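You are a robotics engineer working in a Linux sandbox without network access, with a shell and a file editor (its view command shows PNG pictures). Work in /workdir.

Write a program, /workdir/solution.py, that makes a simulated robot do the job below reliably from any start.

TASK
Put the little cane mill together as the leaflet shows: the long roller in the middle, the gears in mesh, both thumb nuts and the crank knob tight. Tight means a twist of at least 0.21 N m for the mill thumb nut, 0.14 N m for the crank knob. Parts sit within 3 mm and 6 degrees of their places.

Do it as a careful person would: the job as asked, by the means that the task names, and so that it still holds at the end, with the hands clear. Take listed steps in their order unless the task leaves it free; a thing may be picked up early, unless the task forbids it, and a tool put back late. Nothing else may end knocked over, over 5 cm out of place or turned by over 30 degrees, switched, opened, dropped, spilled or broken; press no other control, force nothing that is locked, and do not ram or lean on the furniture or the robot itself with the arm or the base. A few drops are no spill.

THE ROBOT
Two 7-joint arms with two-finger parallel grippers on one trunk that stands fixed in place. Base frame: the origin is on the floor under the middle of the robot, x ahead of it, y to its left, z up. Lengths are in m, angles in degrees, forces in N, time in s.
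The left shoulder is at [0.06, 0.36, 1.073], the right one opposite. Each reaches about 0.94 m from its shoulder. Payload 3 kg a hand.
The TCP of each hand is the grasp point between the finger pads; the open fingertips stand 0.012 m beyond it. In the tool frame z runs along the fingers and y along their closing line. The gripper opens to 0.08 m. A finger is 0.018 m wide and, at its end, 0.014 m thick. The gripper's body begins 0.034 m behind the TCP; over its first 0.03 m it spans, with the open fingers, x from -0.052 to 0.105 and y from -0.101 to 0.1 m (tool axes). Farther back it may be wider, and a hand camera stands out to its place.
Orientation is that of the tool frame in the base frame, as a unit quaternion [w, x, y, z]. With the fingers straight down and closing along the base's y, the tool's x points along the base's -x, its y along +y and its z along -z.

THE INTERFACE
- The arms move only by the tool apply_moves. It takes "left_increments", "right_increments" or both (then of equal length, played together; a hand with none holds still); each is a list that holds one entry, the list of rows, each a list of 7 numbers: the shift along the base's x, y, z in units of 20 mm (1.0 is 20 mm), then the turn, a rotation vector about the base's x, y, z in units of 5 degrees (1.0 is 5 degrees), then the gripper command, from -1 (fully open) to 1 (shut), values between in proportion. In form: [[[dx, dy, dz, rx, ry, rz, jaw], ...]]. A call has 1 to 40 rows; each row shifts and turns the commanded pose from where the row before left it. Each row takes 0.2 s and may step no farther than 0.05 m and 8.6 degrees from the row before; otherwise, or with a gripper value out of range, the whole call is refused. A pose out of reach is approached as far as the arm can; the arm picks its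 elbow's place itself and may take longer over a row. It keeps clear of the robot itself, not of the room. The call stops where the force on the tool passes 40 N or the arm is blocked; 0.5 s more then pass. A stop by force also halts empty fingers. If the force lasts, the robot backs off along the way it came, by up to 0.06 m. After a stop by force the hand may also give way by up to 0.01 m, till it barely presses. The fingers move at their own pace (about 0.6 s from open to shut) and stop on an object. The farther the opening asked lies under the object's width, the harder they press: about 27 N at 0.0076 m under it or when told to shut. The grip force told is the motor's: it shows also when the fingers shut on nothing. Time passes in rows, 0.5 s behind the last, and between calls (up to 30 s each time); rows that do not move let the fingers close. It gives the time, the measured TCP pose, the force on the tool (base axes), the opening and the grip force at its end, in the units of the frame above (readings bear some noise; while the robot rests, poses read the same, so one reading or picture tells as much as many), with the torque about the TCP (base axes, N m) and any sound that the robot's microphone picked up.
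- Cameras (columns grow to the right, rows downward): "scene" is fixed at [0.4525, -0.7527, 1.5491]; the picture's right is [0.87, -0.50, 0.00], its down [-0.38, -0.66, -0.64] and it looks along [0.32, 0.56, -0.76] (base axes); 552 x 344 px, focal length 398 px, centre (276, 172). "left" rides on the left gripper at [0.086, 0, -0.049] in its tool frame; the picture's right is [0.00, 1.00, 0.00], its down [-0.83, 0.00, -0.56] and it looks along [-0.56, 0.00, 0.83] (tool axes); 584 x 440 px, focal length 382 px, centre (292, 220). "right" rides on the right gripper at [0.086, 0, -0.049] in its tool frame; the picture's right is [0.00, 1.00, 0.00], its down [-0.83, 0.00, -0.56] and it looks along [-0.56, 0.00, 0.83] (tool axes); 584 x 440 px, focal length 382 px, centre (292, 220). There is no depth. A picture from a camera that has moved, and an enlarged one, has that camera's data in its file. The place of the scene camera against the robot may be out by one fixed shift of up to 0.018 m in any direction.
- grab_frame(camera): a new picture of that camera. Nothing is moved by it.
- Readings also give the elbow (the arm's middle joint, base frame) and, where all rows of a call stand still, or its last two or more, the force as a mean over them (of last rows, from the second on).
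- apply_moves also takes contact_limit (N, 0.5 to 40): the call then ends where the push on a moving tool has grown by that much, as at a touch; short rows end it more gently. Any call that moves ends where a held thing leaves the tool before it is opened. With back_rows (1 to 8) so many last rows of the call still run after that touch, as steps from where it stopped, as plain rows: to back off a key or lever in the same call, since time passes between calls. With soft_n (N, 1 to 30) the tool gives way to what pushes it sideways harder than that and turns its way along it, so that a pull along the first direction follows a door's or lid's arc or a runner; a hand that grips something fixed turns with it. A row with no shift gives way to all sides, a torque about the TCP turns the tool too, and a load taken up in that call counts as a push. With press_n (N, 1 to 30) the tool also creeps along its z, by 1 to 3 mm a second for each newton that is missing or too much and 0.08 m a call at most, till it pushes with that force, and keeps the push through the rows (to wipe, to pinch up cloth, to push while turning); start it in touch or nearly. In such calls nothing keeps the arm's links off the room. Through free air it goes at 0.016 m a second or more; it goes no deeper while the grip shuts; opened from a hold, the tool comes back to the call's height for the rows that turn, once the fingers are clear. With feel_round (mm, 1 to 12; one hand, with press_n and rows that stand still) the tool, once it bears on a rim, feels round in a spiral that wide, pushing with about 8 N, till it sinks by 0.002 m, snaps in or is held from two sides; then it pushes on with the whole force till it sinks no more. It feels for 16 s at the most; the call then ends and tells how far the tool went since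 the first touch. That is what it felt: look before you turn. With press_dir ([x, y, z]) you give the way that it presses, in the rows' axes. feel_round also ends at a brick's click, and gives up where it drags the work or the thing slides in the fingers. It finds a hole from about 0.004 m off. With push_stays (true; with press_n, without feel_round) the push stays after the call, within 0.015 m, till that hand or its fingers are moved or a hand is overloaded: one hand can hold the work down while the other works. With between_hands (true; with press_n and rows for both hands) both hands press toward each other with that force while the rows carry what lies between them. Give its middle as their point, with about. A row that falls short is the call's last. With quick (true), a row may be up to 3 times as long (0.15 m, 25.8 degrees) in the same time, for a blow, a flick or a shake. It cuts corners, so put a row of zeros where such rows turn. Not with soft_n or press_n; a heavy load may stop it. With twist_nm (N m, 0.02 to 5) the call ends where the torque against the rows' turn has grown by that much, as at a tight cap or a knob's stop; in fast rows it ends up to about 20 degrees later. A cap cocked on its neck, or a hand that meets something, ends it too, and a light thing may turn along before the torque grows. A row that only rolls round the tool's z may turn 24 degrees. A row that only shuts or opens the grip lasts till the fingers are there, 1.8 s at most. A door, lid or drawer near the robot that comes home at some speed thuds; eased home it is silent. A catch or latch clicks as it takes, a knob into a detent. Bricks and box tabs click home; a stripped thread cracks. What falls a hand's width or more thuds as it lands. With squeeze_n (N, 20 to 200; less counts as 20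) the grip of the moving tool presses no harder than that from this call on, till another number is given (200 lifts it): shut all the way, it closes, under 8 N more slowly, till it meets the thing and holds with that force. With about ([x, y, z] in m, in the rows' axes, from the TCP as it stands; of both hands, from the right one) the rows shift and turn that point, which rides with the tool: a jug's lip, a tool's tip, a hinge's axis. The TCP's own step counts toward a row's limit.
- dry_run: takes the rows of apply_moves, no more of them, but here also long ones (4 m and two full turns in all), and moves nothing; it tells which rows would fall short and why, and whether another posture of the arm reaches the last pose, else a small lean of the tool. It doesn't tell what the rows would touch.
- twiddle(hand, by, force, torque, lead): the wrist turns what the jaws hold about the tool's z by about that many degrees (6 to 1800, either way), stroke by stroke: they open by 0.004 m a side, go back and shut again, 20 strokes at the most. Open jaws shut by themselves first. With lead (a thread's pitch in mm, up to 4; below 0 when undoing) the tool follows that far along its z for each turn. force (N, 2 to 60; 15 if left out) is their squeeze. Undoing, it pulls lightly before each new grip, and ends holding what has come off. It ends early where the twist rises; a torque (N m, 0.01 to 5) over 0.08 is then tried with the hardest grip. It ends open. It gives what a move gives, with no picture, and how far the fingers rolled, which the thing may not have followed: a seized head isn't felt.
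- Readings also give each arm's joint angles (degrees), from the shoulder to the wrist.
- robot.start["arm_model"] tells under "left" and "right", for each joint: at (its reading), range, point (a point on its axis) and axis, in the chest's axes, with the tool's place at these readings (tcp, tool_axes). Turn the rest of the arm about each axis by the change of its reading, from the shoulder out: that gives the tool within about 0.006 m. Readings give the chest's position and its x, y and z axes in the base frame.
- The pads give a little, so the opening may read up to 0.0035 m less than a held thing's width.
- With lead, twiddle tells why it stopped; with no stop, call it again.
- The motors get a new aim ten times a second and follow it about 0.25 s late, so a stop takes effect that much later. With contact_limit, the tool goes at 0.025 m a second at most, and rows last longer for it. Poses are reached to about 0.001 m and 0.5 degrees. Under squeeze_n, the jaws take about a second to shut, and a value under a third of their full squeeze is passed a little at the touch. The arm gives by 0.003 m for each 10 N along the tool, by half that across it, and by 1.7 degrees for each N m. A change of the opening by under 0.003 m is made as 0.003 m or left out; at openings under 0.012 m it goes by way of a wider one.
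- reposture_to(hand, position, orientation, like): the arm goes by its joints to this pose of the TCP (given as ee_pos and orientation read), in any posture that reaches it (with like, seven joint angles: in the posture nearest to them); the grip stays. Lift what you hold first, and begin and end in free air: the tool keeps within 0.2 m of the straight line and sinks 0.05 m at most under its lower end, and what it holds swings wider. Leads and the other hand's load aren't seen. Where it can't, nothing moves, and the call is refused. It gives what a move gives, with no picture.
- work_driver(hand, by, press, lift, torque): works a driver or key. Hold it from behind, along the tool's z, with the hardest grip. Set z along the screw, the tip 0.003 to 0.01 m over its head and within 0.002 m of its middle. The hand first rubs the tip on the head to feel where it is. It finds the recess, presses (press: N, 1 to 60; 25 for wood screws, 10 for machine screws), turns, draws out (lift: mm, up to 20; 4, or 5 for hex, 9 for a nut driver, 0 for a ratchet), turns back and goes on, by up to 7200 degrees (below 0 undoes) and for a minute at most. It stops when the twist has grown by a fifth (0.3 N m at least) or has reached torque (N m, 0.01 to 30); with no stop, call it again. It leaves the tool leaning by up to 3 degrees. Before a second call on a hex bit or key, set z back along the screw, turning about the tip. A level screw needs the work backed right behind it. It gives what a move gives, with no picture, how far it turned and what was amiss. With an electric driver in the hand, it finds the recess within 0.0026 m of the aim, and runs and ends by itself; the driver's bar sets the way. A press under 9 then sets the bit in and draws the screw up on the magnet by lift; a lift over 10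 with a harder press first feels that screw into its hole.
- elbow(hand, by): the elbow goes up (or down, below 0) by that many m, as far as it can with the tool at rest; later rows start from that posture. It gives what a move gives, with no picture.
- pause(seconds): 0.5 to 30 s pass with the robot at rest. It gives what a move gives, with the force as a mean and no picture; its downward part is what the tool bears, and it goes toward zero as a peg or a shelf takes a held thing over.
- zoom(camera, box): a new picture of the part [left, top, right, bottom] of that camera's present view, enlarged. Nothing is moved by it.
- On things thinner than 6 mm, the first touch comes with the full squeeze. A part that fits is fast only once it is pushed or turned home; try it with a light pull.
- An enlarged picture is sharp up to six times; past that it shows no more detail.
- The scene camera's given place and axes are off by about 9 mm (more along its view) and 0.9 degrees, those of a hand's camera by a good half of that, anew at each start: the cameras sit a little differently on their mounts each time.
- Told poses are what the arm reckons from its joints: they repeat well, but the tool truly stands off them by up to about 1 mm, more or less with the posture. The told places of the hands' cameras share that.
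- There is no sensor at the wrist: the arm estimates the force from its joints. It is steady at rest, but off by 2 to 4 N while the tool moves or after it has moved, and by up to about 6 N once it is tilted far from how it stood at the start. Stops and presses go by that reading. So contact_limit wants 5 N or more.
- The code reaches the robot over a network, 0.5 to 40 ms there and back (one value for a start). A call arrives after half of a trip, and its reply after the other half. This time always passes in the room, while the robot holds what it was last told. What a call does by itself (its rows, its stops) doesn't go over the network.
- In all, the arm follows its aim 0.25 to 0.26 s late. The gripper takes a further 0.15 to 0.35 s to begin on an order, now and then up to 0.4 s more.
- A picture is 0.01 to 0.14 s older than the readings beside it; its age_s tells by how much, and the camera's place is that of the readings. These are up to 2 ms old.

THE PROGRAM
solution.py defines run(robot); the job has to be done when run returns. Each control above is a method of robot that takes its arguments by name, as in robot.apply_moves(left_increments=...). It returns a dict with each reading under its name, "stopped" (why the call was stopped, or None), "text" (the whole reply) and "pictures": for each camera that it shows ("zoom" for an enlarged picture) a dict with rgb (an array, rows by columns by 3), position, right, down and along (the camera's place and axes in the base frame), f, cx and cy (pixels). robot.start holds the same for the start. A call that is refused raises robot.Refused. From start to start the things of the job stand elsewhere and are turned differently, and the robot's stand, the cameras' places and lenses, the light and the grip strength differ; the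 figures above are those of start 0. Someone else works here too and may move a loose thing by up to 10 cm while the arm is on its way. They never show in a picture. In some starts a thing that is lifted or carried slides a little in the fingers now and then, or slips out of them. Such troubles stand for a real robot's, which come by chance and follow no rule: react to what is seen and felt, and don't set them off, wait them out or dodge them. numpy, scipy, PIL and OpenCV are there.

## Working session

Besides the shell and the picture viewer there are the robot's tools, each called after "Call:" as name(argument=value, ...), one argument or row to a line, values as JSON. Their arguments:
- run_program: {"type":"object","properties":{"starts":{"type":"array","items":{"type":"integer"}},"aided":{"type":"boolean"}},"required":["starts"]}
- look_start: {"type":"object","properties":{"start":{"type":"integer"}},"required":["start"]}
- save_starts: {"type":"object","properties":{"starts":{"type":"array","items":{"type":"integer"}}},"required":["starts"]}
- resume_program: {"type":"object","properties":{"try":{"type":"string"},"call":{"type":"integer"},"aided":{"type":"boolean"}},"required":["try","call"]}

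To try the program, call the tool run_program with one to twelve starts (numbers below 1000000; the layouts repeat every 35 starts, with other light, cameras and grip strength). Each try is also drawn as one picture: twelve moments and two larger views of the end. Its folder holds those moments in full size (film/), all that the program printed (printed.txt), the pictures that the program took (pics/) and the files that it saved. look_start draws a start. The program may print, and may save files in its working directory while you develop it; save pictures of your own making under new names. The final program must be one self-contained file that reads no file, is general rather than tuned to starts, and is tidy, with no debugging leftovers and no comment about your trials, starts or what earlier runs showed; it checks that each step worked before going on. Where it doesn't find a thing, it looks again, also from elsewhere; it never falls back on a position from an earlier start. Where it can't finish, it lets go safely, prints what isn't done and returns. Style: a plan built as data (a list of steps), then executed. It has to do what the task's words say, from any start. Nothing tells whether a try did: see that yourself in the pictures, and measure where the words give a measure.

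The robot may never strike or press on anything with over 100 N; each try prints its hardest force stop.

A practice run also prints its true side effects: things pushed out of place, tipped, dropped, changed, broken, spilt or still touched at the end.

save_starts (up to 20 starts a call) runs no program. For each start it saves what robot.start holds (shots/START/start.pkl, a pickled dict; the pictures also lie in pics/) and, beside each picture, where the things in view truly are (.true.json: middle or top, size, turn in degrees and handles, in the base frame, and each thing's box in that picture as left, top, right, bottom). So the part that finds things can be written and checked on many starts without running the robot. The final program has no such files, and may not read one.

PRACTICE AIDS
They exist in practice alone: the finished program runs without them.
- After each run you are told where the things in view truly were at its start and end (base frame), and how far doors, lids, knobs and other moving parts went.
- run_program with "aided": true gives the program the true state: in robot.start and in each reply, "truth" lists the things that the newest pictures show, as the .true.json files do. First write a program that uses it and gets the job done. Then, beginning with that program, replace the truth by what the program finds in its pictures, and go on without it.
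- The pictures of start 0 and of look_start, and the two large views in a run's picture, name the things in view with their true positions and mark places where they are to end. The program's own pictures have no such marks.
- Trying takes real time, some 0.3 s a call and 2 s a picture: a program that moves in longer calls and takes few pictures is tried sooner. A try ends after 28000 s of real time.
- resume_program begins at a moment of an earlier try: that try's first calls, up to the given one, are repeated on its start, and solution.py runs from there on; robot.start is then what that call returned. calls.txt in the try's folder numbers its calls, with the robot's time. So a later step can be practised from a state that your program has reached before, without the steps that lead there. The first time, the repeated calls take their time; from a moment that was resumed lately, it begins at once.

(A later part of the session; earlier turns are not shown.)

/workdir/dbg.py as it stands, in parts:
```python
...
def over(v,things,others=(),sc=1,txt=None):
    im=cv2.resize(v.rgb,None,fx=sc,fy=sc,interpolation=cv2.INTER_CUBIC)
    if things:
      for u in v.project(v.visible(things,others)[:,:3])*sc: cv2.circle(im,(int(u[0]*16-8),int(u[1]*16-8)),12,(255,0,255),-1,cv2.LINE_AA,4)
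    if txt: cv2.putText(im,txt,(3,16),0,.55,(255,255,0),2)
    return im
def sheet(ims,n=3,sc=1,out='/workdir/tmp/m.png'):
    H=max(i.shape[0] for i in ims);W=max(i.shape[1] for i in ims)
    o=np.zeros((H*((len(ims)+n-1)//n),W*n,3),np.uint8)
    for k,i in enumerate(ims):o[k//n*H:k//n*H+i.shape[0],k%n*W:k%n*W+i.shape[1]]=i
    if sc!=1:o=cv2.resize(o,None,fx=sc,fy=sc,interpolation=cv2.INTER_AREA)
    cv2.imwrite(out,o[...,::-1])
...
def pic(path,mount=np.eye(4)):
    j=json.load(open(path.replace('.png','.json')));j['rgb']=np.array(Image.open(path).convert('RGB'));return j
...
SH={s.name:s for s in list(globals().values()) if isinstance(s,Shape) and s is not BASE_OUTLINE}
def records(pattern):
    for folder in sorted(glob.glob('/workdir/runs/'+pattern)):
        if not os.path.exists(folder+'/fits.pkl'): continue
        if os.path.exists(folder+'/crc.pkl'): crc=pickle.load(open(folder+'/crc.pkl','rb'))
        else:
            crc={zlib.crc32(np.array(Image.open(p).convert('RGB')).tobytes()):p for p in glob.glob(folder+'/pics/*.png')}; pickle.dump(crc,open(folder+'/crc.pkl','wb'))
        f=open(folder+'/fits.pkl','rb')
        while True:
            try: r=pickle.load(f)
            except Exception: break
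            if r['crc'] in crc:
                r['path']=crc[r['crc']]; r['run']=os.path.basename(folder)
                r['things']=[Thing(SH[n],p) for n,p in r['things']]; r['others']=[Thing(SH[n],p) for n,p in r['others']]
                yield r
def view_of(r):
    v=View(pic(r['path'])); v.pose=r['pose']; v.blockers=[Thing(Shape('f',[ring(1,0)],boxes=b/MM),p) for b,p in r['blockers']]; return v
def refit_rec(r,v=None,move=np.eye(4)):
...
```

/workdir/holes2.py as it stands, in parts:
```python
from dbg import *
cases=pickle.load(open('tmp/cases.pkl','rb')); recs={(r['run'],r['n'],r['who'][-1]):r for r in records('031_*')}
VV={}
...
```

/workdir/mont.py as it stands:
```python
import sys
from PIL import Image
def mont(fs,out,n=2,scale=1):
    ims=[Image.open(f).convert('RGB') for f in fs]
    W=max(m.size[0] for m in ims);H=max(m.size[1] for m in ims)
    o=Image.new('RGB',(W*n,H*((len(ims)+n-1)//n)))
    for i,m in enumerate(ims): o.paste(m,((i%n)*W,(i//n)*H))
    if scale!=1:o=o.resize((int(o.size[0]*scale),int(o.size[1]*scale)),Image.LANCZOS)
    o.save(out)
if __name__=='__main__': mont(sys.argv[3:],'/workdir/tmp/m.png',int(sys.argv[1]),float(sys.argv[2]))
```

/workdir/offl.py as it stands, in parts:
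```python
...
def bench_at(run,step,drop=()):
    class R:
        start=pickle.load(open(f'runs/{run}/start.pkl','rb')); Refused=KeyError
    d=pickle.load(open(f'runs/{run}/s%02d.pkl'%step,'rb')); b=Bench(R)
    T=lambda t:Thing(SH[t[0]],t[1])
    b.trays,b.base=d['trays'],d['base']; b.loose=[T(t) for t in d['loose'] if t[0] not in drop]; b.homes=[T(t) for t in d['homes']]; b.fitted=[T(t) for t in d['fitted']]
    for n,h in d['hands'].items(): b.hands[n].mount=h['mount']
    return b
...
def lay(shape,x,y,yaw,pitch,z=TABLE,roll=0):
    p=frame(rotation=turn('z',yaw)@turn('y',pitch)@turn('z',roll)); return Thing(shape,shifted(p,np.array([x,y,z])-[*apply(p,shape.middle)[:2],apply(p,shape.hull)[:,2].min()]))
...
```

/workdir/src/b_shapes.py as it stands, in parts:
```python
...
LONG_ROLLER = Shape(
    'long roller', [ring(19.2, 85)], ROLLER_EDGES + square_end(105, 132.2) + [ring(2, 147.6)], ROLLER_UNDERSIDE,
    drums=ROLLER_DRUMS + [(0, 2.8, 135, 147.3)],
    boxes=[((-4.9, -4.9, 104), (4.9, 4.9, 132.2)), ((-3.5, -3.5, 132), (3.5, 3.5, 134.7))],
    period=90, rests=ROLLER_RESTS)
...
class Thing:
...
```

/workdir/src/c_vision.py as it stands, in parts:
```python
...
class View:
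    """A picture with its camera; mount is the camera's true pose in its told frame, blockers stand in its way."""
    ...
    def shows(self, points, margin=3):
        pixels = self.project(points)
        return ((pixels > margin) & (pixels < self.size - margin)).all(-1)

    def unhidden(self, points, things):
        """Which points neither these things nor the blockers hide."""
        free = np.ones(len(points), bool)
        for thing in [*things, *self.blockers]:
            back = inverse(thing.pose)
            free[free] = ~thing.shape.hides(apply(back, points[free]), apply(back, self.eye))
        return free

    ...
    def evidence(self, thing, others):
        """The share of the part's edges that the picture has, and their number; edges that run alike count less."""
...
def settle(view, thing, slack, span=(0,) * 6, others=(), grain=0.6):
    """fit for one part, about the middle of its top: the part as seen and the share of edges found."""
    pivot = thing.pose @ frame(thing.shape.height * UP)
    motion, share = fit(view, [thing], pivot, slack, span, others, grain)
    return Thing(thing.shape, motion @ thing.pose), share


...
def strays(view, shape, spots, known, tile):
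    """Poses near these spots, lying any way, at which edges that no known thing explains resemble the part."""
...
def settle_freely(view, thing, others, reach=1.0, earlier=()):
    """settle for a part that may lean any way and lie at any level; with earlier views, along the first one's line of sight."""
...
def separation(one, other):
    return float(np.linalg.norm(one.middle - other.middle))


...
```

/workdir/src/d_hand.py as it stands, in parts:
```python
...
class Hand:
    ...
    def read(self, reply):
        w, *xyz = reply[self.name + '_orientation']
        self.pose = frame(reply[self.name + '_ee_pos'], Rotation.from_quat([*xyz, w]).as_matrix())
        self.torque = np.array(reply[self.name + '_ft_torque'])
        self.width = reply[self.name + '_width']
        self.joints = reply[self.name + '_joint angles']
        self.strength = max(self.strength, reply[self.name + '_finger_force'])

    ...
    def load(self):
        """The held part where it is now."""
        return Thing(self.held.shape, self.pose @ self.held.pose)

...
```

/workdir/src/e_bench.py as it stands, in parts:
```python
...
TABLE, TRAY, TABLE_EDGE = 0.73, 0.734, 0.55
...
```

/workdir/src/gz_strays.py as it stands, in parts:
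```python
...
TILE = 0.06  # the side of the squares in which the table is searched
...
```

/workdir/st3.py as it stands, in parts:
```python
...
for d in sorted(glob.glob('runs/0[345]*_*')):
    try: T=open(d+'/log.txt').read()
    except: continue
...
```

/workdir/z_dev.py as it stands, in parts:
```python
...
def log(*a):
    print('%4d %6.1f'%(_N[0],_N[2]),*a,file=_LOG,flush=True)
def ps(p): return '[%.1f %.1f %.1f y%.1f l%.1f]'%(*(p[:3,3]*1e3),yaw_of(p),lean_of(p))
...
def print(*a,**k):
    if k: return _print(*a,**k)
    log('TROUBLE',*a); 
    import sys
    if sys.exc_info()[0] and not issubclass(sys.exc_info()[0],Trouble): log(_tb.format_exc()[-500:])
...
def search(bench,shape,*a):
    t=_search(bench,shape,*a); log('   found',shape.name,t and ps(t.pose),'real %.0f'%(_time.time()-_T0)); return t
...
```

View /workdir/runs/074_start5052/film.png

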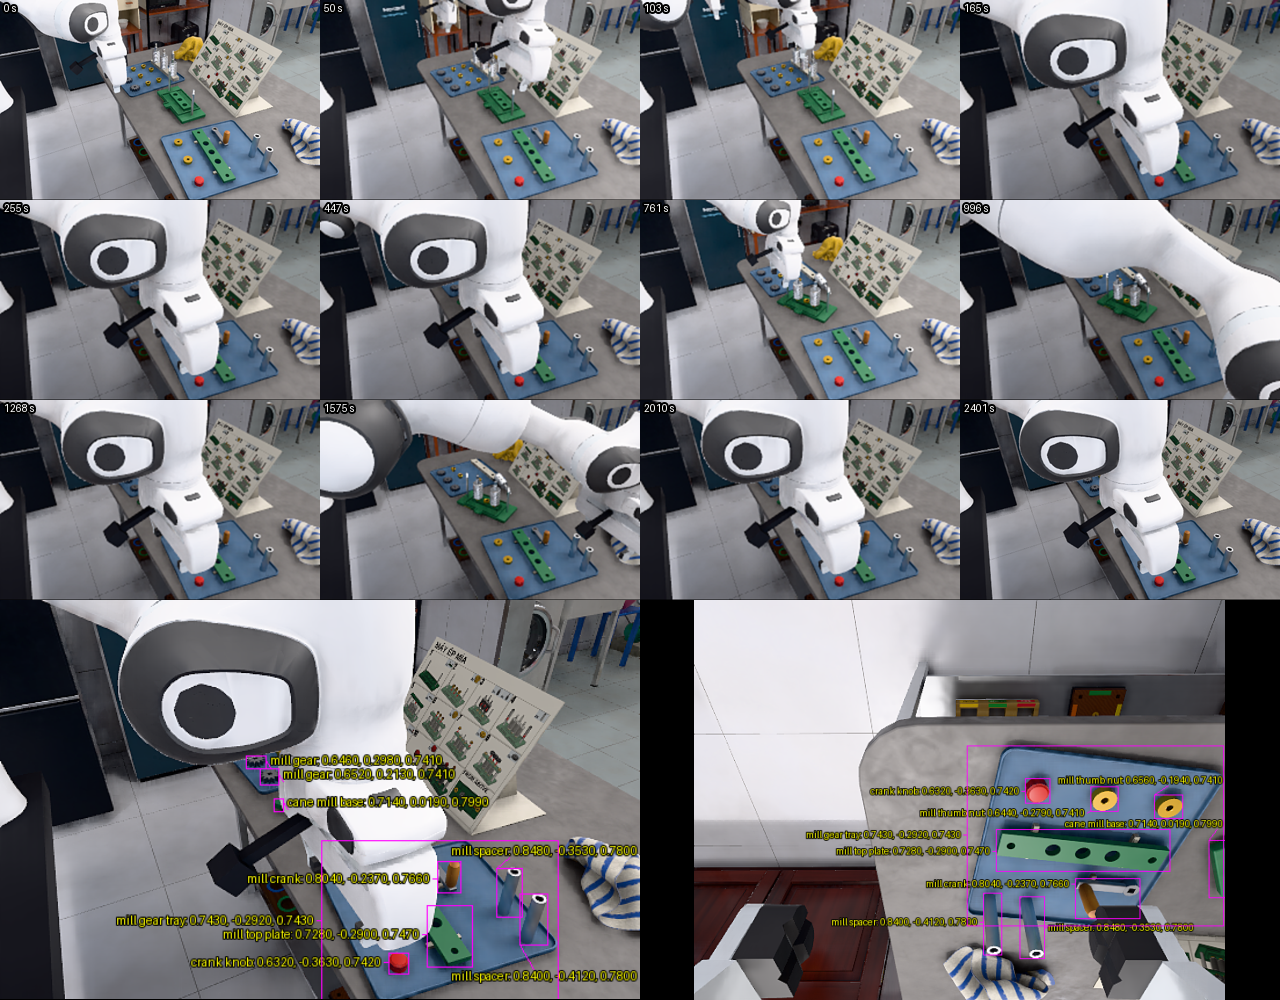

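```bash
cd /workdir/runs/074_start5052/pics && python ../../../mont.py 3 0.7 323_left.png 324_zoom.png 337_left.png 338_zoom.png 340_zoom.png 348_left.png; cat /workdir/src/gz_strays.py
```

```text
# ---------------------------------------------------------------- parts that have gone astray

ROUND = [turn('z', yaw) for yaw in range(0, 360, 15)]
TEETH, SIDES, FACES = ROUND[1::2], ROUND[::12], [turn('x', 90), turn('x', -90)]
HOLDS = {  # where a part can be gripped however it lies: its width, the x and z there (mm), and the hand's turns
    BUSH: [(26, 0, 11, ROUND), (26, 0, 14, ROUND), (18, 0, 9, FACES)],
    NUT: [(30, 0, 5, ROUND), (30, 0, 9, ROUND), (14, 0, 7, FACES)],
    KNOB: [(28, 0, 8, ROUND), (17, 0, 8.5, FACES)],
    GEAR: [(47.3, 0, 7, TEETH), (14, 0, 7, FACES)],
    SPACER: [(20, 0, z, ROUND) for z in (16, 46, 76)],
    **{roller: [(9.8, 0, 117, ROUND[::6]), *[(40, 0, z, ROUND) for z in (30, 52, 75)]] for roller in ROLLERS},
    PLATE: [(width, x, 5, ways) for x in (-20, 20) for width, ways in ((40, SIDES), (10, FACES))],
    CRANK: [(21, 74, 42, ROUND), (16, 40, 11, SIDES), (7.4, 40, 11, FACES), (15, 0, 7.5, FACES)]}
RIGHTS_ITSELF = {BUSH: 25, NUT: 36, KNOB: 40, GEAR: 45, PLATE: 10, CRANK: 8}  # from this lean, when let go
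STANDS = {SHORT_ROLLER: 0.016, LONG_ROLLER: 0.016, SPACER: 0.04, PLATE: 0.008, CRANK: 0.008}  # the depth of their stands
TURNED_OVER = (BUSH, NUT, KNOB)  # what can come to rest upside down
TILE = 0.06  # the side of the squares in which the table is searched
SURE = 5.5  # the evidence at which a search ends


class Lost(Trouble):
    """A part can't be found or can't be got at."""


def ranked(views, seeds, known, reach, least):
    """The seeds fitted to these views, each with its evidence, the likeliest first.

    Left out are those of which a view shows less than the least share, parts already known, and a roller
    that looks more like one of the other length.
    """
    def weigh(things):
        shares, counts = np.transpose([view.evidence(one, known) for view, one in zip(views, things)])
        return (shares - 0.55) @ np.sqrt(counts), shares.min()

    found = []
    for seed in seeds:
        thing = settle_freely(views[-1], seed, known, reach, views[:-1])[0]
        eased = [settle(view, thing, (0.5, 0.5, 0.5, 0.7, 0.7, 0.7), others=known)[0] for view in views]
        kin = ROLLERS if thing.shape in ROLLERS else [thing.shape]
        evidence, share = weigh(eased)
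        is_known = any(separation(thing, Thing(thing.shape, other.pose)) < 0.008 for other in known if other.shape in kin)
        is_other = len(views) > 1 and any(weigh([Thing(shape, one.pose) for one in eased])[0] > evidence + 0.3 for shape in kin)
        if share > least and thing.hull[:, 2].min() > TABLE - 0.02 / len(views) ** 2 and not is_known and not is_other:
            found.append((evidence, thing))
    return sorted(found, key=first, reverse=True)


def second_view(bench, hand, thing, before, known):
    """An enlarged picture of the part from another side than before, or None if the hand gets to no such place."""
    def worth(pose):
        camera = hand.camera_at(pose)
        change = np.linalg.norm(unit(camera.eye - thing.middle) - unit(before.eye - thing.middle))
        return len(camera.visible([thing], known)) * min(change, 0.6) * (1 - pose[2, 2] * 3) * (hand.strain(pose) < 0.8)

    poses = [hand.facing(thing.middle, yaw, tilt, 0.28) for yaw in range(-120, 121, 30) for tilt in (-20, -8, 8, 24)]
    best = max(poses, key=worth)
    if not worth(best):
        return None
    bench.hover(hand, best)
    return hand.look(thing.hull, margin=0.015)


def confirm(bench, hand, view, seeds):
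    """The parts that the seeds turn out to be when seen enlarged from two sides, each with its evidence."""
    known, leads, found = bench.mill + bench.loose, [], []
    seeds = [seed for seed in seeds if view.shows(seed.middle, 10)]
    for _, thing in ranked([view], seeds[:12], known, 0.7, 0.7 * CONVINCING):
        if len(leads) < 3 and all(separation(thing, lead) > 0.025 for lead, _, _ in leads):
            close = hand.look(thing.hull, margin=0.01)
            rivals = [seed for seed in seeds if separation(thing, seed) < 0.015][:5]
            leads.append((thing, close, ranked([close], [thing, *rivals], known, 1.0, 0.85 * CONVINCING)[:3]))
    for _, close, rivals in leads:
        if rivals and all(evidence < SURE for evidence, _ in found):
            second = second_view(bench, hand, rivals[0][1], close, known)
            found += ranked([close, second], [thing for _, thing in rivals], known, 0.7, CONVINCING)[:1] if second else []
    return found


def search(bench, shape, hints=()):
    """Looks for a part that is not accounted for, first where it was last seen, then all over the table."""
    around = bench.last_seen[:2]
    grid = sorted(itertools.product((0.64, 0.86), np.arange(-0.7, 0.6, 0.21)), key=lambda spot: np.linalg.norm(around - spot))
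    stations = [(around + (ahead, 0), yaw) for ahead, yaw in ((0.02, 0), (0.06, 70), (0.06, -70))] + [(spot, 0) for spot in grid]
    floor = np.array(list(itertools.product(np.arange(TABLE_EDGE, 1.05, TILE), np.arange(-0.85, 0.8, TILE), [TRAY + 0.004])))
    decks = [part for part in bench.mill if part.shape is PLATE]
    spots = np.vstack([floor, *[apply(deck.pose, [x * MM, 0, 0.018]) for deck in decks for x in range(-120, 121, 60)]])
    found = []
    for (x, y), yaw in stations:
        hand = min(bench.hands.values(), key=lambda one: abs(one.shoulder[1] - y) + (9 if one.held else 0))
        hand.jaws(WIDEST)
        view, known = bench.view_of(hand, (min(x, 0.9), y, TRAY), 0.33, yaw), bench.mill + bench.loose
        standing = [thing for thing, _ in candidates(view, shape, LEVELS.get(shape, TRAY), most=10)
                    if not any(overlap(thing, other) for other in known)]
        near = spots[view.shows(spots, -15) & (np.linalg.norm(spots - view.eye, axis=1) < 0.5)]
        seeds = standing[:2] + [Thing(shape, pose) for pose in hints] + strays(view, shape, near, known, TILE)
        found += confirm(bench, hand, view, seeds)
        if any(evidence > SURE for evidence, _ in found):
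            break
    thing = max(found, key=first, default=(0, None))[1]
    return Thing(shape, upright(thing.pose)) if thing and lean_of(thing.pose) < 3.5 else thing


def find_the_fallen(bench):
    """Searches for the parts that the survey did not find standing, so that the hands keep clear of them."""
    for name, stock in STOCK.items():
        for shape in filter(bench.misses, stock):
            bench.last_seen = bench.trays[name].mean(0)
            thing = search(bench, shape)
            bench.loose += [thing] if thing else []


def is_on_mill(bench, thing):
    return bool((np.abs(apply(inverse(bench.base), thing.middle)[:2]) < (0.12, 0.055)).all())


def is_handy(bench, hand, thing):
    """Whether the part stands upright, off the mill, where this hand can take it in its usual way."""
    if lean_of(thing.pose) > 9 or thing.hull[:, 2].min() > TRAY + 0.02 or is_on_mill(bench, thing):
        return False
    grip, here = GRIPS[thing.shape], nearby(bench.obstacles(but=thing), thing.pose)
    return any(awkwardness(hand, pose @ tool, grip.width * MM + 2 * GAP, here) < 10
               for tool in grip.poses() for pose in turns(thing.pose, thing.shape.period))


def clears_floor(tool, width, floor):
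    """Whether the fingers stay off that level, and the rest of the hand off the trays' rims."""
    return apply(tool, corners(finger_boxes(width)))[:, 2].min() > floor + 0.0005 and \
        apply(tool, corners(HAND_BOXES))[:, 2].min() > TRAY + 0.011


def any_holds(thing):
    """The widths, and the tool's poses in the part's frame, at which it can be gripped as it lies."""
    floor = thing.hull[:, 2].min()
    for width, x, z, ways in HOLDS[thing.shape]:
        for way, tilt in itertools.product(ways, range(-180, 180, 6)):
            axes = way @ tool_axes(0, tilt)
            _, closing, pointing = (thing.pose[:3, :3] @ axes)[2]
            if pointing > -0.64 or abs(closing) > 0.45:
                continue
            for back in (0, 0.004, 0.008, 0.011)[:3 if ways is ROUND and abs(closing) > 0.14 else 4]:
                tool = frame(np.array([x, 0, z]) * MM - back * axes[:, 2], axes)
                if clears_floor(thing.pose @ tool, width * MM + 2 * GAP, floor) and clearance(tool, None, thing.shape.hull) > 0.002:
                    yield width * MM, tool
                    break


def setting_down(shape, tool, width, lying):
    """The penalties and the part's poses, at yaw 0 on a floor at 0, in which the tool can set it down."""
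    for tilt in range(-60, 61, 3):
        pose = frame(rotation=tool_axes(0, tilt) @ tool[:3, :3].T)
        pose = shifted(pose, -apply(pose, shape.hull)[:, 2].min() * UP)
        lean, most = lean_of(pose), RIGHTS_ITSELF.get(shape, 0)
        if clears_floor(shifted(pose @ tool, TRAY * UP), width + 2 * GAP, TRAY):
            if lean < most:
                yield lean / most + abs(tilt) / 90, pose
            elif lean < 9:
                level = shifted(upright(pose), -pose[2, 3] * UP)
                yield lean / 9, level
            elif lying and abs(lean - 90) < 20:
                yield 4 + abs(lean - 90) / 20 + abs(tilt) / 90 + 100 * apply(pose, shape.middle)[2], pose


def next_holds(shape, pose):
    """The widths and the tool's poses, in the part's frame, by which a part that rests like this is taken next."""
    if lean_of(pose) < 45:
        return [(GRIPS[shape].width * MM, turned @ tool) for tool in GRIPS[shape].poses() for turned in turns(np.eye(4), shape.period)]
    return [(width, tool) for width, tool in any_holds(Thing(shape, shifted(pose, TRAY * UP)))
            if any(setting_down(shape, tool, width, lying=False))]


def free_places(bench, shape, pose, but):
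    """The penalties, poses and stands' depths at which a part can rest like this: on a tray or beside one."""
    vacant = [home for home in bench.homes if not any(overlap(home, thing) for thing in bench.loose if thing is not but)]
    for home in vacant:
        if home.shape is shape and shape in STANDS and lean_of(pose) < 0.1:
            yield from ((0, seat, STANDS[shape]) for seat in turns(home.pose, shape.period if shape in (PLATE, CRANK) else 0))
    if shape in ROLLERS and lean_of(pose) < 45:
        return
    stands = [home.hull[home.hull[:, 2] < TRAY + 0.025] for home in bench.homes if home.shape in STANDS]
    clutter = cKDTree(np.vstack([bench.obstacles(but), *stands]))
    spots = [(0.5 * (home.shape is not shape), (*home.pose[:2, 3], TRAY)) for home in vacant if home.shape not in STANDS]
    for outline, x, gap in itertools.product(bench.trays.values(), (0.63, 0.68, 0.73, 0.78), (0.04, 0.08)):
        spots += [(1, (x, y, TABLE)) for y in (outline[:, 1].min() - gap, outline[:, 1].max() + gap)]
    centred = shifted(pose, -apply(pose, shape.middle) * [1, 1, 0])
    for (penalty, spot), yaw in itertools.product(spots, range(0, 360, 30)):
        seat = flat(*spot, yaw) @ centred
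        hull = apply(seat, shape.hull[::5])
        inside = np.max([[cv2.pointPolygonTest(outline, point[:2], True) for point in hull] for outline in bench.trays.values()], 0)
        level = inside.min() > 0.01 if spot[2] == TRAY else -0.13 < inside.min() and inside.max() < -0.012
        if level and hull[:, 0].min() > TABLE_EDGE + 0.025 and clutter.query(hull)[0].min() > 0.01:
            yield penalty, seat, 0.0


def resting_place(bench, hand, shape, tool, width, pose, but=None):
    """The cost, the pose and the stand's depth of the best place for a part that is set down like this.

    From 10 on, the part could not be taken again from there.
    """
    others, holds, places = bench.obstacles(but), next_holds(shape, pose), []
    for penalty, seat, depth in free_places(bench, shape, pose, but):
        cost = awkwardness(hand, seat @ tool, width + 2 * GAP, nearby(others, seat))
        places += [(penalty + cost + bench.whim(), seat, depth)] if cost < 10 else []
    places.sort(key=first)
    standing = lean_of(pose) < 45
    takers = [one for one in bench.hands.values() if shape in STOCK[one.name] or not standing]
    for cost, seat, depth in places[:40]:
        rest, here = upright(seat) if standing else seat, nearby(others, seat)
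        if any(awkwardness(taker, rest @ hold, span + 2 * GAP, here) < 1.3 for span, hold in holds for taker in takers):
            return min(cost, 9), seat, depth
    return (10, *places[0][1:]) if places else (99, None, 0)


def set_down(bench, hand, seat, depth):
    """Carries the load to that pose, in a stand of that depth or on a tray, and lets go."""
    hover = shifted(seat, (depth + HOVER) * UP)
    bench.travel(hand, hover @ inverse(hand.held.pose))
    if depth and gauge(hand, bench.loose):
        hand.home_in(hover @ inverse(hand.held.pose), pace=0.005, spin=3)
    (feed if depth else lower)(hand, seat, depth + 0.004)
    release(bench, hand)


def turn_over(bench, hand):
    """Passes the load, held upside down, to the other hand, which takes it from its top. Returns that hand."""
    other, shape = bench.other(hand), hand.held.shape
    grip = GRIPS[shape]
    gauge(hand, [])
    meeting = frame((0.62, 0, 1.1), turn('x', -90 * hand.side) @ FINGERS_DOWN)
    tool = hand.held.pose @ next(grip.poses())
    crosswise = min(turns(tool, 3), key=lambda pose: np.linalg.norm(pose[:3, 0] - (0, hand.side, 0)))
    other.jaws(grip.width * MM + 2 * GAP)
    bench.park(other)
    bench.park(hand)
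    hand.home_in(meeting)
    goal = hand.pose @ crosswise
    other.home_in(goal @ frame(-0.08 * UP), goal @ frame(-0.025 * UP))
    if other.go(goal, pace=0.005, contact_limit=9) or not other.closes_on(grip.width * MM):
        other.jaws(grip.width * MM + 2 * GAP)
        other.move(goal @ frame(-0.08 * UP))
        bench.park(other)
        raise Trouble(f'the hands do not meet at the {shape.name}')
    other.hold(hand.load)
    hand.let_go(hand.width + 2 * GAP)
    hand.move(meeting @ frame(-0.1 * UP), pace=0.02)
    bench.park(hand)
    bench.park(other)
    gauge(other, [])
    return other


def put_away(bench, hand):
    """Sets down what the hand holds, upright if it can."""
    if hand.held.pose[2, 2] > 0.6 and hand.held.shape in TURNED_OVER:
        hand = turn_over(bench, hand)
    shape, tool = hand.held.shape, inverse(hand.held.pose)
    ways = sorted(setting_down(shape, tool, hand.width, True), key=first)[:3]
    _, seat, depth = min((resting_place(bench, hand, shape, tool, hand.width, pose) for _, pose in ways),
                         key=first, default=(99, None, 0))
    if seat is None:
        raise Trouble(f'there is no place for the {shape.name}')
    set_down(bench, hand, seat, depth)


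def lay_down(bench, hand):
    """Lowers the load over the hand's tray till it touches anything, and lets go."""
    bench.hover(hand, frame((*bench.trays[hand.name].mean(0), 0.95), tool_axes(0)))
    hand.go(shifted(hand.aim, (TRAY - hand.position[2]) * UP), pace=0.005, contact_limit=8)
    release(bench, hand)


def ways_to_take(bench, thing, swivel):
    """The hands, widths and holds that get at the part, with the pose in which they would set it down, best first."""
    shape, options = thing.shape, []
    here = nearby(bench.obstacles(but=None if swivel else thing), thing.pose)
    for width, tool in any_holds(thing):
        goal, opening = swivelled(thing.pose @ tool, swivel), opening_for(width, swivel)
        _, closing, pointing = goal[2, :3]
        if not clears_floor(goal, opening, thing.hull[:, 2].min()):
            continue
        ways = [(0, None)] if lean_of(thing.pose) > 150 else sorted(setting_down(shape, tool, width, True), key=first)[:1]
        for (penalty, pose), hand in itertools.product(ways, bench.hands.values()):
            cost = awkwardness(hand, goal, opening, here) + bench.whim()
            if cost < 10:
                options.append((cost + penalty + pointing + 2 * abs(closing) + (shape not in STOCK[hand.name]),
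                                hand, width, tool, pose))
    return [option[1:] for option in sorted(options, key=first)]


def set_right(bench, thing):
    """Moves the part to a free place: upright if one grip or a change of hands allows that, else on its side.

    Returns False if no hand gets at it.
    """
    for swivel in (0, 20, -20, 35, -35, 50, -50):
        for hand, width, tool, pose in ways_to_take(bench, thing, swivel)[:40]:
            goal = swivelled(thing.pose @ tool, swivel)
            cost, seat, depth = (0, None, 0) if pose is None else resting_place(bench, hand, thing.shape, tool, width, pose, thing)
            if cost >= 10:
                continue
            bench.park(bench.other(hand))
            stops = [goal] if pose is None else [goal, seat @ tool]
            if hand.can_reach(*[shifted(stop, height * UP) for stop in stops for height in (0.12, 0, 0.12)]):
                take(bench, hand, thing, tool, width, swivel)
                if pose is None:
                    put_away(bench, hand)
                else:
                    set_down(bench, hand, seat, depth)
                return True
    return False
```

View /workdir/tmp/m.png

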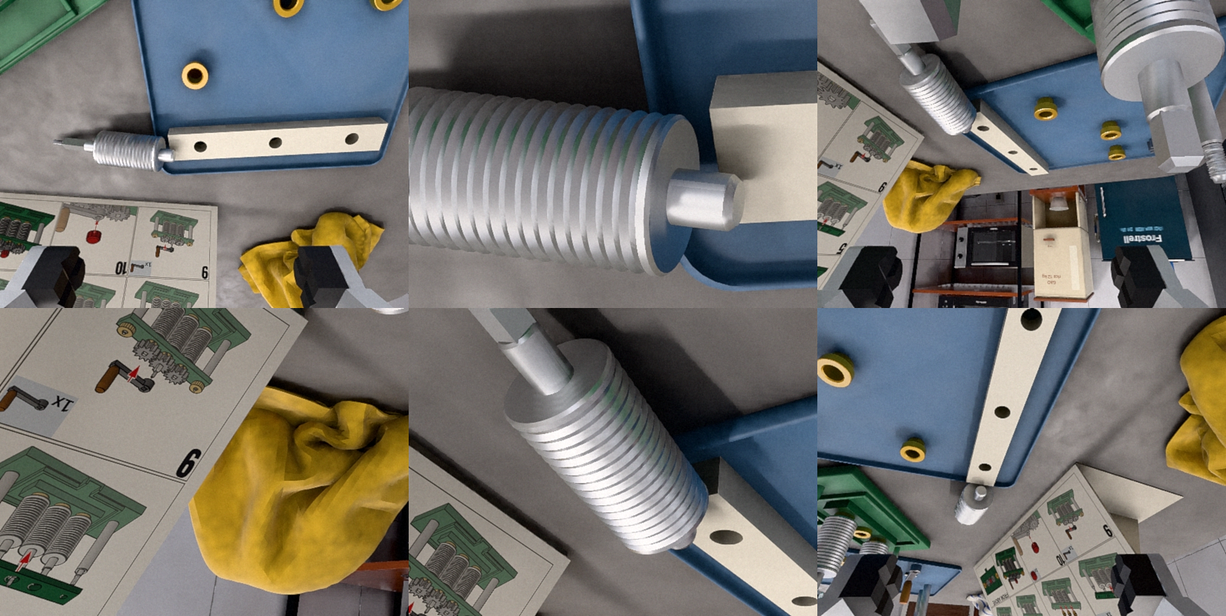

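```bash
cd /workdir && sed -n '/^def stances/,$p' src/c_vision.py | sed -n 1,110p; grep -n "def roller" -A22 src/b_shapes.py; cat offl.py | head -40
```

```text
def stances(shape):
    """For each way in which the part can lie, its poses at all yaws, with its middle over the origin."""
    for pitch, roll in shape.rests:
        pose = frame(rotation=turn('y', pitch) @ turn('z', roll))
        hull = apply(pose, shape.hull)
        pose = shifted(pose, -np.array([*apply(pose, shape.middle)[:2], hull[:, 2].min()]))
        period = 360 if pitch % 180 else shape.period or 1
        spacing = np.degrees(0.0035 / np.ptp(hull[:, :2], axis=0).max() * 2)
        yield [flat(0, 0, 0, yaw) @ pose for yaw in np.arange(0, period, spacing)]


def strays(view, shape, spots, known, tile):
    """Poses near these spots, lying any way, at which edges that no known thing explains resemble the part."""
    unexplained = np.ones(view.rgb.shape[:2], np.uint8)
    for pixel in view.project(view.visible(known)[:, :3]).astype(int) if known else ():
        cv2.circle(unexplained, pixel.tolist(), 2, 0, -1)
    vectors = edge_field(view.tone, 1.5, unexplained)
    steps = np.arange(-tile / 2, tile / 2, 0.002)
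    shifts = np.array(list(itertools.product(steps, steps, [0])))
    if shape.hue:
        tinted = cv2.erode(has_hue(view.rgb / view.cast, shape.hue, 0.15).astype(np.uint8), np.ones((5, 5)))
        reach = 1 + 2 * np.linalg.norm(shape.skin[:, :3] - shape.middle, axis=1).min() / tile
        spots = [spot for spot in spots if sample(tinted, view.project(spot + reach * shifts)[None]).any()]
    found = []
    for poses, spot in itertools.product(list(stances(shape)), spots):
        slides = view.project(spot + shifts) - view.project(spot)
        best = (0.0, None)
        for pose in poses:
            pose = shifted(pose, spot)
            eye = apply(inverse(pose), view.eye)
            edges = shape.outline(eye)
            edges = edges[::1 + len(edges) // 130]
            pixels, tangents = view.trace(carried(pose, edges[~shape.hides(edges[:, :3], eye)]))
            stencil = doubled(tangents) - doubled(tangents).mean(0)
            scores = np.einsum('ijk,jk->i', sample(vectors, pixels + slides[:, None]), stencil) / len(pixels)
            best = max(best, (scores.max(), Thing(shape, shifted(pose, shifts[scores.argmax()]))), key=first)
        if best[0] > 0.08 and view.coloured(best[1]):
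            found.append(best)
    return [thing for _, thing in sorted(found, key=first, reverse=True)]


def settle_freely(view, thing, others, reach=1.0, earlier=()):
    """settle for a part that may lean any way and lie at any level; with earlier views, along the first one's line of sight."""
    share = 0.0
    for scale in (reach, 0.3 * reach):
        pivot = (*earlier, view)[0].facing(thing.middle)
        angle = min(25.0, np.degrees(0.008 / np.linalg.norm(np.ptp(thing.shape.hull, axis=0)) * 2))
        span = scale * np.array([2.5, 2.5, 18, angle, angle, angle / 2])
        motion, share = fit(view, [thing], pivot, (3, 3, 8, 8, 8, 8), span, others, 0.7 * scale + 0.2, earlier)
        thing = Thing(thing.shape, motion @ thing.pose)
    return thing, share


def separation(one, other):
    return float(np.linalg.norm(one.middle - other.middle))


def overlap(one, other):
    """Whether two parts would take up the same room."""
    return cKDTree(one.hull).query(other.hull, distance_upper_bound=0.004)[0].min() < 0.004 and \
        apart(one.pose, other.pose) < 0.8 * max(one.shape.radius, other.shape.radius) + 0.004


def adjust_mount(views, things, steady):
    """The camera's mount and the parts' poses that suit all these pictures best, and the misfit in px.

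    The first views, steady in number, differ by the last joint alone; for the others the arm may stand a little off.
    """
    sightings = []
    for (number, view), (index, thing) in itertools.product(enumerate(views), enumerate(things)):
        if view.shows(thing.top).mean() > 0.6:
            seen, share = settle(view, thing, (6, 6, 4, 1, 1, 2), (11, 11, 0, 0, 0, 0))
            if share > CONVINCING:
                edges = view.visible([seen])[::2]
                pixels, normals, offsets, strengths = view.crossings(edges, 2)
                offset, weight = pick_crossings(offsets, strengths, np.zeros(len(edges)), 1.0)
                sightings.append((number, index, apply(inverse(seen.pose), edges[:, :3]),
                                  pixels + offset[:, None] * normals, normals * np.sqrt(weight)[:, None]))
    wobbles = np.outer([0.1 if n < steady else 1 for n in range(len(views))], in_si((0.5,) * 3 + (0.15,) * 3))

    def unpack(values):
        mount, arm, parts = np.split(values, [6, 6 + wobbles.size])
        mount = nudges(np.eye(4), mount * in_si((5, 5, 6, 0.5, 0.5, 0.5)))[0]
        for view, wobble in zip(views, nudges(np.eye(4), arm.reshape(-1, 6) * wobbles)):
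            view.pose = view.told @ wobble @ mount
        return mount, [Thing(t.shape, t.pose @ flat(*own[:3] * 0.01, own[3] * 3))
                       for t, own in zip(things, parts.reshape(-1, 4))]

    def misfit(values):
        moved = unpack(values)[1]
        errors = [((views[number].project(apply(moved[index].pose, points)) - pixels) * normals).sum(1)
                  for number, index, points, pixels, normals in sightings]
        return np.concatenate([values, *[error / (1 + error ** 2) ** 0.25 for error in errors]])

    values = least_squares(misfit, np.zeros(6 + wobbles.size + 4 * len(things)), ftol=1e-4).x
    return *unpack(values), float(np.median(np.abs(misfit(values))))
exec(open('dbg.py').read())
def bench_at(run,step,drop=()):
    class R:
        start=pickle.load(open(f'runs/{run}/start.pkl','rb')); Refused=KeyError
    d=pickle.load(open(f'runs/{run}/s%02d.pkl'%step,'rb')); b=Bench(R)
    T=lambda t:Thing(SH[t[0]],t[1])
    b.trays,b.base=d['trays'],d['base']; b.loose=[T(t) for t in d['loose'] if t[0] not in drop]; b.homes=[T(t) for t in d['homes']]; b.fitted=[T(t) for t in d['fitted']]
    for n,h in d['hands'].items(): b.hands[n].mount=h['mount']
    return b
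Hand.can_reach=lambda s,*a:True; Bench.park=lambda s,h:None
def take(bench,hand,thing,tool,width,swivel=0): print(" take",swivel,hand.name,ps(thing.pose),'tilt %.0f'%(180-lean_of(thing.pose@tool))); bench.forget(thing); bench.now=thing.shape
def set_down(bench,hand,seat,depth): print(' set',ps(seat),depth); bench.loose.append(Thing(bench.now,seat))
def lay(shape,x,y,yaw,pitch,z=TABLE,roll=0):
    p=frame(rotation=turn('z',yaw)@turn('y',pitch)@turn('z',roll)); return Thing(shape,shifted(p,np.array([x,y,z])-[*apply(p,shape.middle)[:2],apply(p,shape.hull)[:,2].min()]))
def table(b,t):
    H=list(any_holds(t)); here=nearby(b.obstacles(t),t.pose); by=collections.defaultdict(list)
    for w,tool in H:
        s=min(setting_down(t.shape,tool,w,True),key=first,default=(None,))[0]
        by[round((180-lean_of(t.pose@tool))/6)*6,None if s is None else round(s)].append(round(min(awkwardness(h,t.pose@tool,w+2*GAP,here) for h in b.hands.values()),1))
    print(t.shape.name,ps(t.pose),len(H),{k:min(v) for k,v in sorted(by.items(),key=lambda kv:kv[0][0])})
def last_fit(run,name,upto):
    r=max([r for r in records(run) if r['things'][0].shape.name==name and r['n']==upto and r['slack'][3]==8],key=lambda r:r['share']); return Thing(SH[name],r['m']@r['things'][0].pose)
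```

```bash
cd /workdir && grep -n "rests" src/b_shapes.py | cut -c1-170; sed -n '/^def roller_shape/,/^LONG/p;/^def roller/,/^LONG/p' src/b_shapes.py | head -30; cat > s1.py <<'E'
exec(open('offl.py').read())
run='074_start5052'
b=bench_at(run,9,drop=('long roller',))
h=b.hands['left']
def V(n):
    v=View(pic(f'runs/{run}/pics/{n}.png'),h.mount,cast=h.cast); return v
known=b.mill+b.loose
vs=[V('323_left'),V('337_left'),V('348_left')]
best=[]
for lean in (90,95,100):
  for yaw in (-95,-90,-85):
    t=lay(LONG_ROLLER,.862,.125,yaw,lean)
    t,s=settle_freely(vs[0],t,known,1.5); t,s=settle_freely(vs[1],t,known,1,[vs[0]]); best.append((s,t))
s,T=max(best,key=first); print(s,ps(T.pose),T.middle*1e3); pickle.dump(T.pose,open('tmp/T.pkl','wb'))
floor = np.array(list(itertools.product(np.arange(TABLE_EDGE, 1.05, TILE), np.arange(-0.85, 0.8, TILE), [TRAY + 0.004])))
ims=[]
for v in vs:
    near = floor[v.shows(floor, -15) & (np.linalg.norm(floor - v.eye, axis=1) < 0.5)]
    S=strays(v,LONG_ROLLER,near,known,TILE)
    print(len(S),[(i,round(separation(t,T)*1e3),ps(t.pose)) for i,t in enumerate(S) if separation(t,T)<.04], 'true evidence',v.evidence(settle(v,T,(1,1,1,1,1,1))[0],known))
    ims+=[over(v,[T]),over(v,S[:12])]
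sheet(ims,2,.8)
E
python s1.py
```

```text
46:    rests: the ways in which it can lie, each as a pitch and, before that, a roll about its axis.
58:    rests: tuple = ((0, 0), (90, 0), (180, 0))
124:    rests=((0, 0), (70, 0), (90, 0), (180, 0)))
132:    period=90, rests=ROLLER_RESTS)
137:    period=90, rests=ROLLER_RESTS)
140:    drums=[(0, 10, 0.4, 91.3)], rests=((0, 0), (90, 0)))
145:    rests=((0, 0), (90, 90)))
152:    period=90, lookalikes=(0, 30, -30), rests=((0, 0), (90, 15)))
158:    rests=((0, 0), *itertools.product((55, 75, 95), (90, -90))))
0.5281173594132029 [865.1 198.0 766.8 y111.7 l100.1] [863.42 125.04 753.88]
174 [(44, 36, '[844.2 89.8 758.0 y71.3 l90.0]'), (48, 10, '[871.8 192.4 758.0 y-102.3 l90.0]'), (109, 39, '[876.3 190.3 747.5 y-122.3 l60.0]')] true evidence (np.float64(0.697227778752848), np.float64(514.7268614707881))
164 [(19, 8, '[867.3 192.0 758.0 y-94.1 l90.0]'), (72, 36, '[827.2 82.3 758.0 y21.9 l90.0]')] true evidence (np.float64(0.5202146520553199), np.float64(366.58266839917496))
156 [(1, 10, '[866.8 191.6 758.0 y-96.8 l90.0]'), (17, 17, '[857.3 192.6 758.0 y-72.2 l90.0]'), (45, 39, '[854.0 90.5 758.0 y82.2 l90.0]')] true evidence (np.float64(0.7621242608820572), np.float64(322.4633181570496))
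```

View /workdir/tmp/m.png

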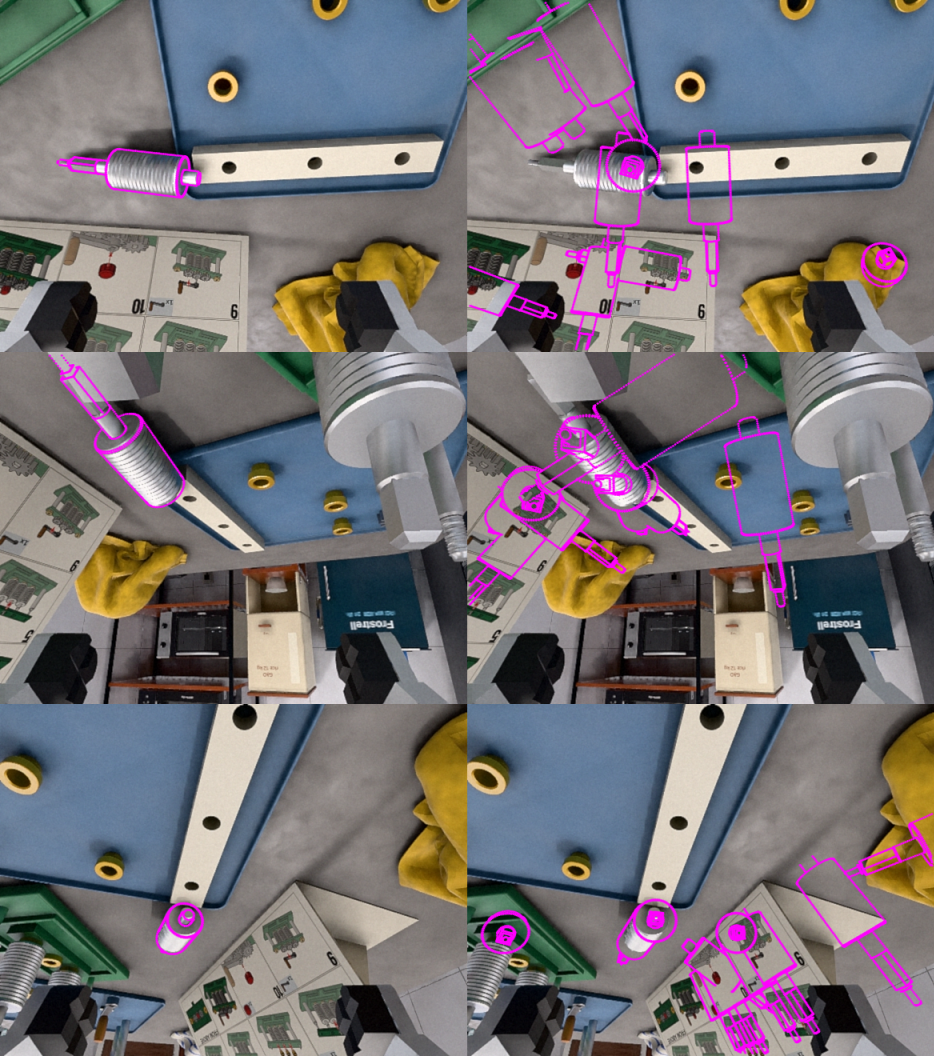

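```bash
cd /workdir && grep -n "ROLLER_RESTS =" src/*.py; cat > s2.py <<'E'
exec(open('dbg.py').read())
import re
cases=[]
for folder in sorted(glob.glob('runs/0[4-7]*_start*')):
    if not os.path.exists(folder+'/log.txt') or not os.path.exists(folder+'/fits.pkl'): continue
    L=open(folder+'/log.txt').read().split('\n'); want=[]; last=0
    for i,l in enumerate(L):
        if 'TROUBLE' in l or 'STEP' in l or ' grip ' in l: last=int(l.split()[0])
        m=re.search(r'found (.+?) \[(\S+) (\S+) (\S+) y(\S+) l(\S+)\]',l)
        if m:
            nxt=next((x for x in L[i+1:] if 'TROUBLE' in x or ' grip ' in x or 'found ' in x),'')
            if ' grip ' in nxt and float(m[6])>9: want.append((last,int(l.split()[0]),m[1],np.array([float(m[k]) for k in (2,3,4)])/1e3))
            last=int(l.split()[0])
    if not want: continue
    R=list(records(os.path.basename(folder)))
    for a,b,name,pos in want:
        rs=[r for r in R if a<=r['n']<=b and r['things'][0].shape.name==name and r['slack'][3]==8]
        if not rs: continue
        r=min(rs,key=lambda r:np.linalg.norm((r['m']@r['things'][0].pose)[:3,3]-pos)); T=Thing(SH[name],r['m']@r['things'][0].pose)
        done=set()
        for q in rs:
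            if 'zoom' in q['path'] or q['path'] in done: continue
            done.add(q['path']); v=view_of(q)
            if v.shows(T.hull).mean()>.8 and v.unhidden(T.hull,q['others']).mean()>.6 and np.linalg.norm(T.middle-v.eye)<.48:
                cases.append(dict(path=q['path'],pose=q['pose'],blockers=q['blockers'],known=[(t.shape.name,t.pose) for t in q['others']],name=name,T=T.pose))
T=pickle.load(open('tmp/T.pkl','rb')); t=Thing(LONG_ROLLER,T); done=set()
for q in records('074_start5052'):
    if 272<q['n']<430 and q['slack'][3]==8 and 'zoom' not in q['path'] and q['path'] not in done:
        done.add(q['path']); v=view_of(q)
        if v.shows(t.hull).mean()>.8 and v.unhidden(t.hull,q['others']).mean()>.6 and np.linalg.norm(t.middle-v.eye)<.48:
            cases.append(dict(path=q['path'],pose=q['pose'],blockers=q['blockers'],known=[(t.shape.name,t.pose) for t in q['others']],name='long roller',T=T))
pickle.dump(cases,open('tmp/cases.pkl','wb'))
print(collections.Counter(c['name'] for c in cases))
for c in cases:
    if 'roller' in c['name'] or c['name']=='spacer': print(c['path'][14:].replace('/pics',''),c['name'][:5],ps(c['T']))
E
time python s2.py; nproc
```

```text
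src/b_shapes.py:128:ROLLER_RESTS = ((0, 0), (30, 0), (60, 0), (90, 0))
Counter({'crank': 14, 'long roller': 9, 'bush': 7, 'short roller': 5, 'spacer': 3, 'thumb nut': 1, 'crank knob': 1, 'gear': 1})
051_start27/556_right.png space [793.9 -273.9 755.1 y-152.8 l99.9]
051_start27/755_right.png space [666.2 -637.7 740.4 y59.9 l90.0]
051_start27/774_right.png space [666.2 -637.7 740.4 y59.9 l90.0]
052_start42/519_left.png short [744.3 3.8 763.8 y-33.0 l97.4]
052_start42/531_left.png short [744.3 3.8 763.8 y-33.0 l97.4]
052_start42/536_left.png short [744.3 3.8 763.8 y-33.0 l97.4]
052_start42/549_right.png short [744.3 3.8 763.8 y-33.0 l97.4]
052_start42/557_left.png short [744.3 3.8 763.8 y-33.0 l97.4]
058_start32/651_right.png long  [639.5 -45.1 754.8 y-16.8 l9.3]
058_start32/660_right.png long  [639.5 -45.1 754.8 y-16.8 l9.3]
058_start32/672_right.png long  [639.5 -45.1 754.8 y-16.8 l9.3]
058_start32/681_right.png long  [639.5 -45.1 754.8 y-16.8 l9.3]
074_start5052/323_left.png long  [865.1 198.0 766.8 y111.7 l100.1]
074_start5052/337_left.png long  [865.1 198.0 766.8 y111.7 l100.1]
074_start5052/348_left.png long  [865.1 198.0 766.8 y111.7 l100.1]
074_start5052/360_left.png long  [865.1 198.0 766.8 y111.7 l100.1]
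074_start5052/385_left.png long  [865.1 198.0 766.8 y111.7 l100.1]
2
real	0m6.338s
user	0m5.776s
sys	0m0.240s
```

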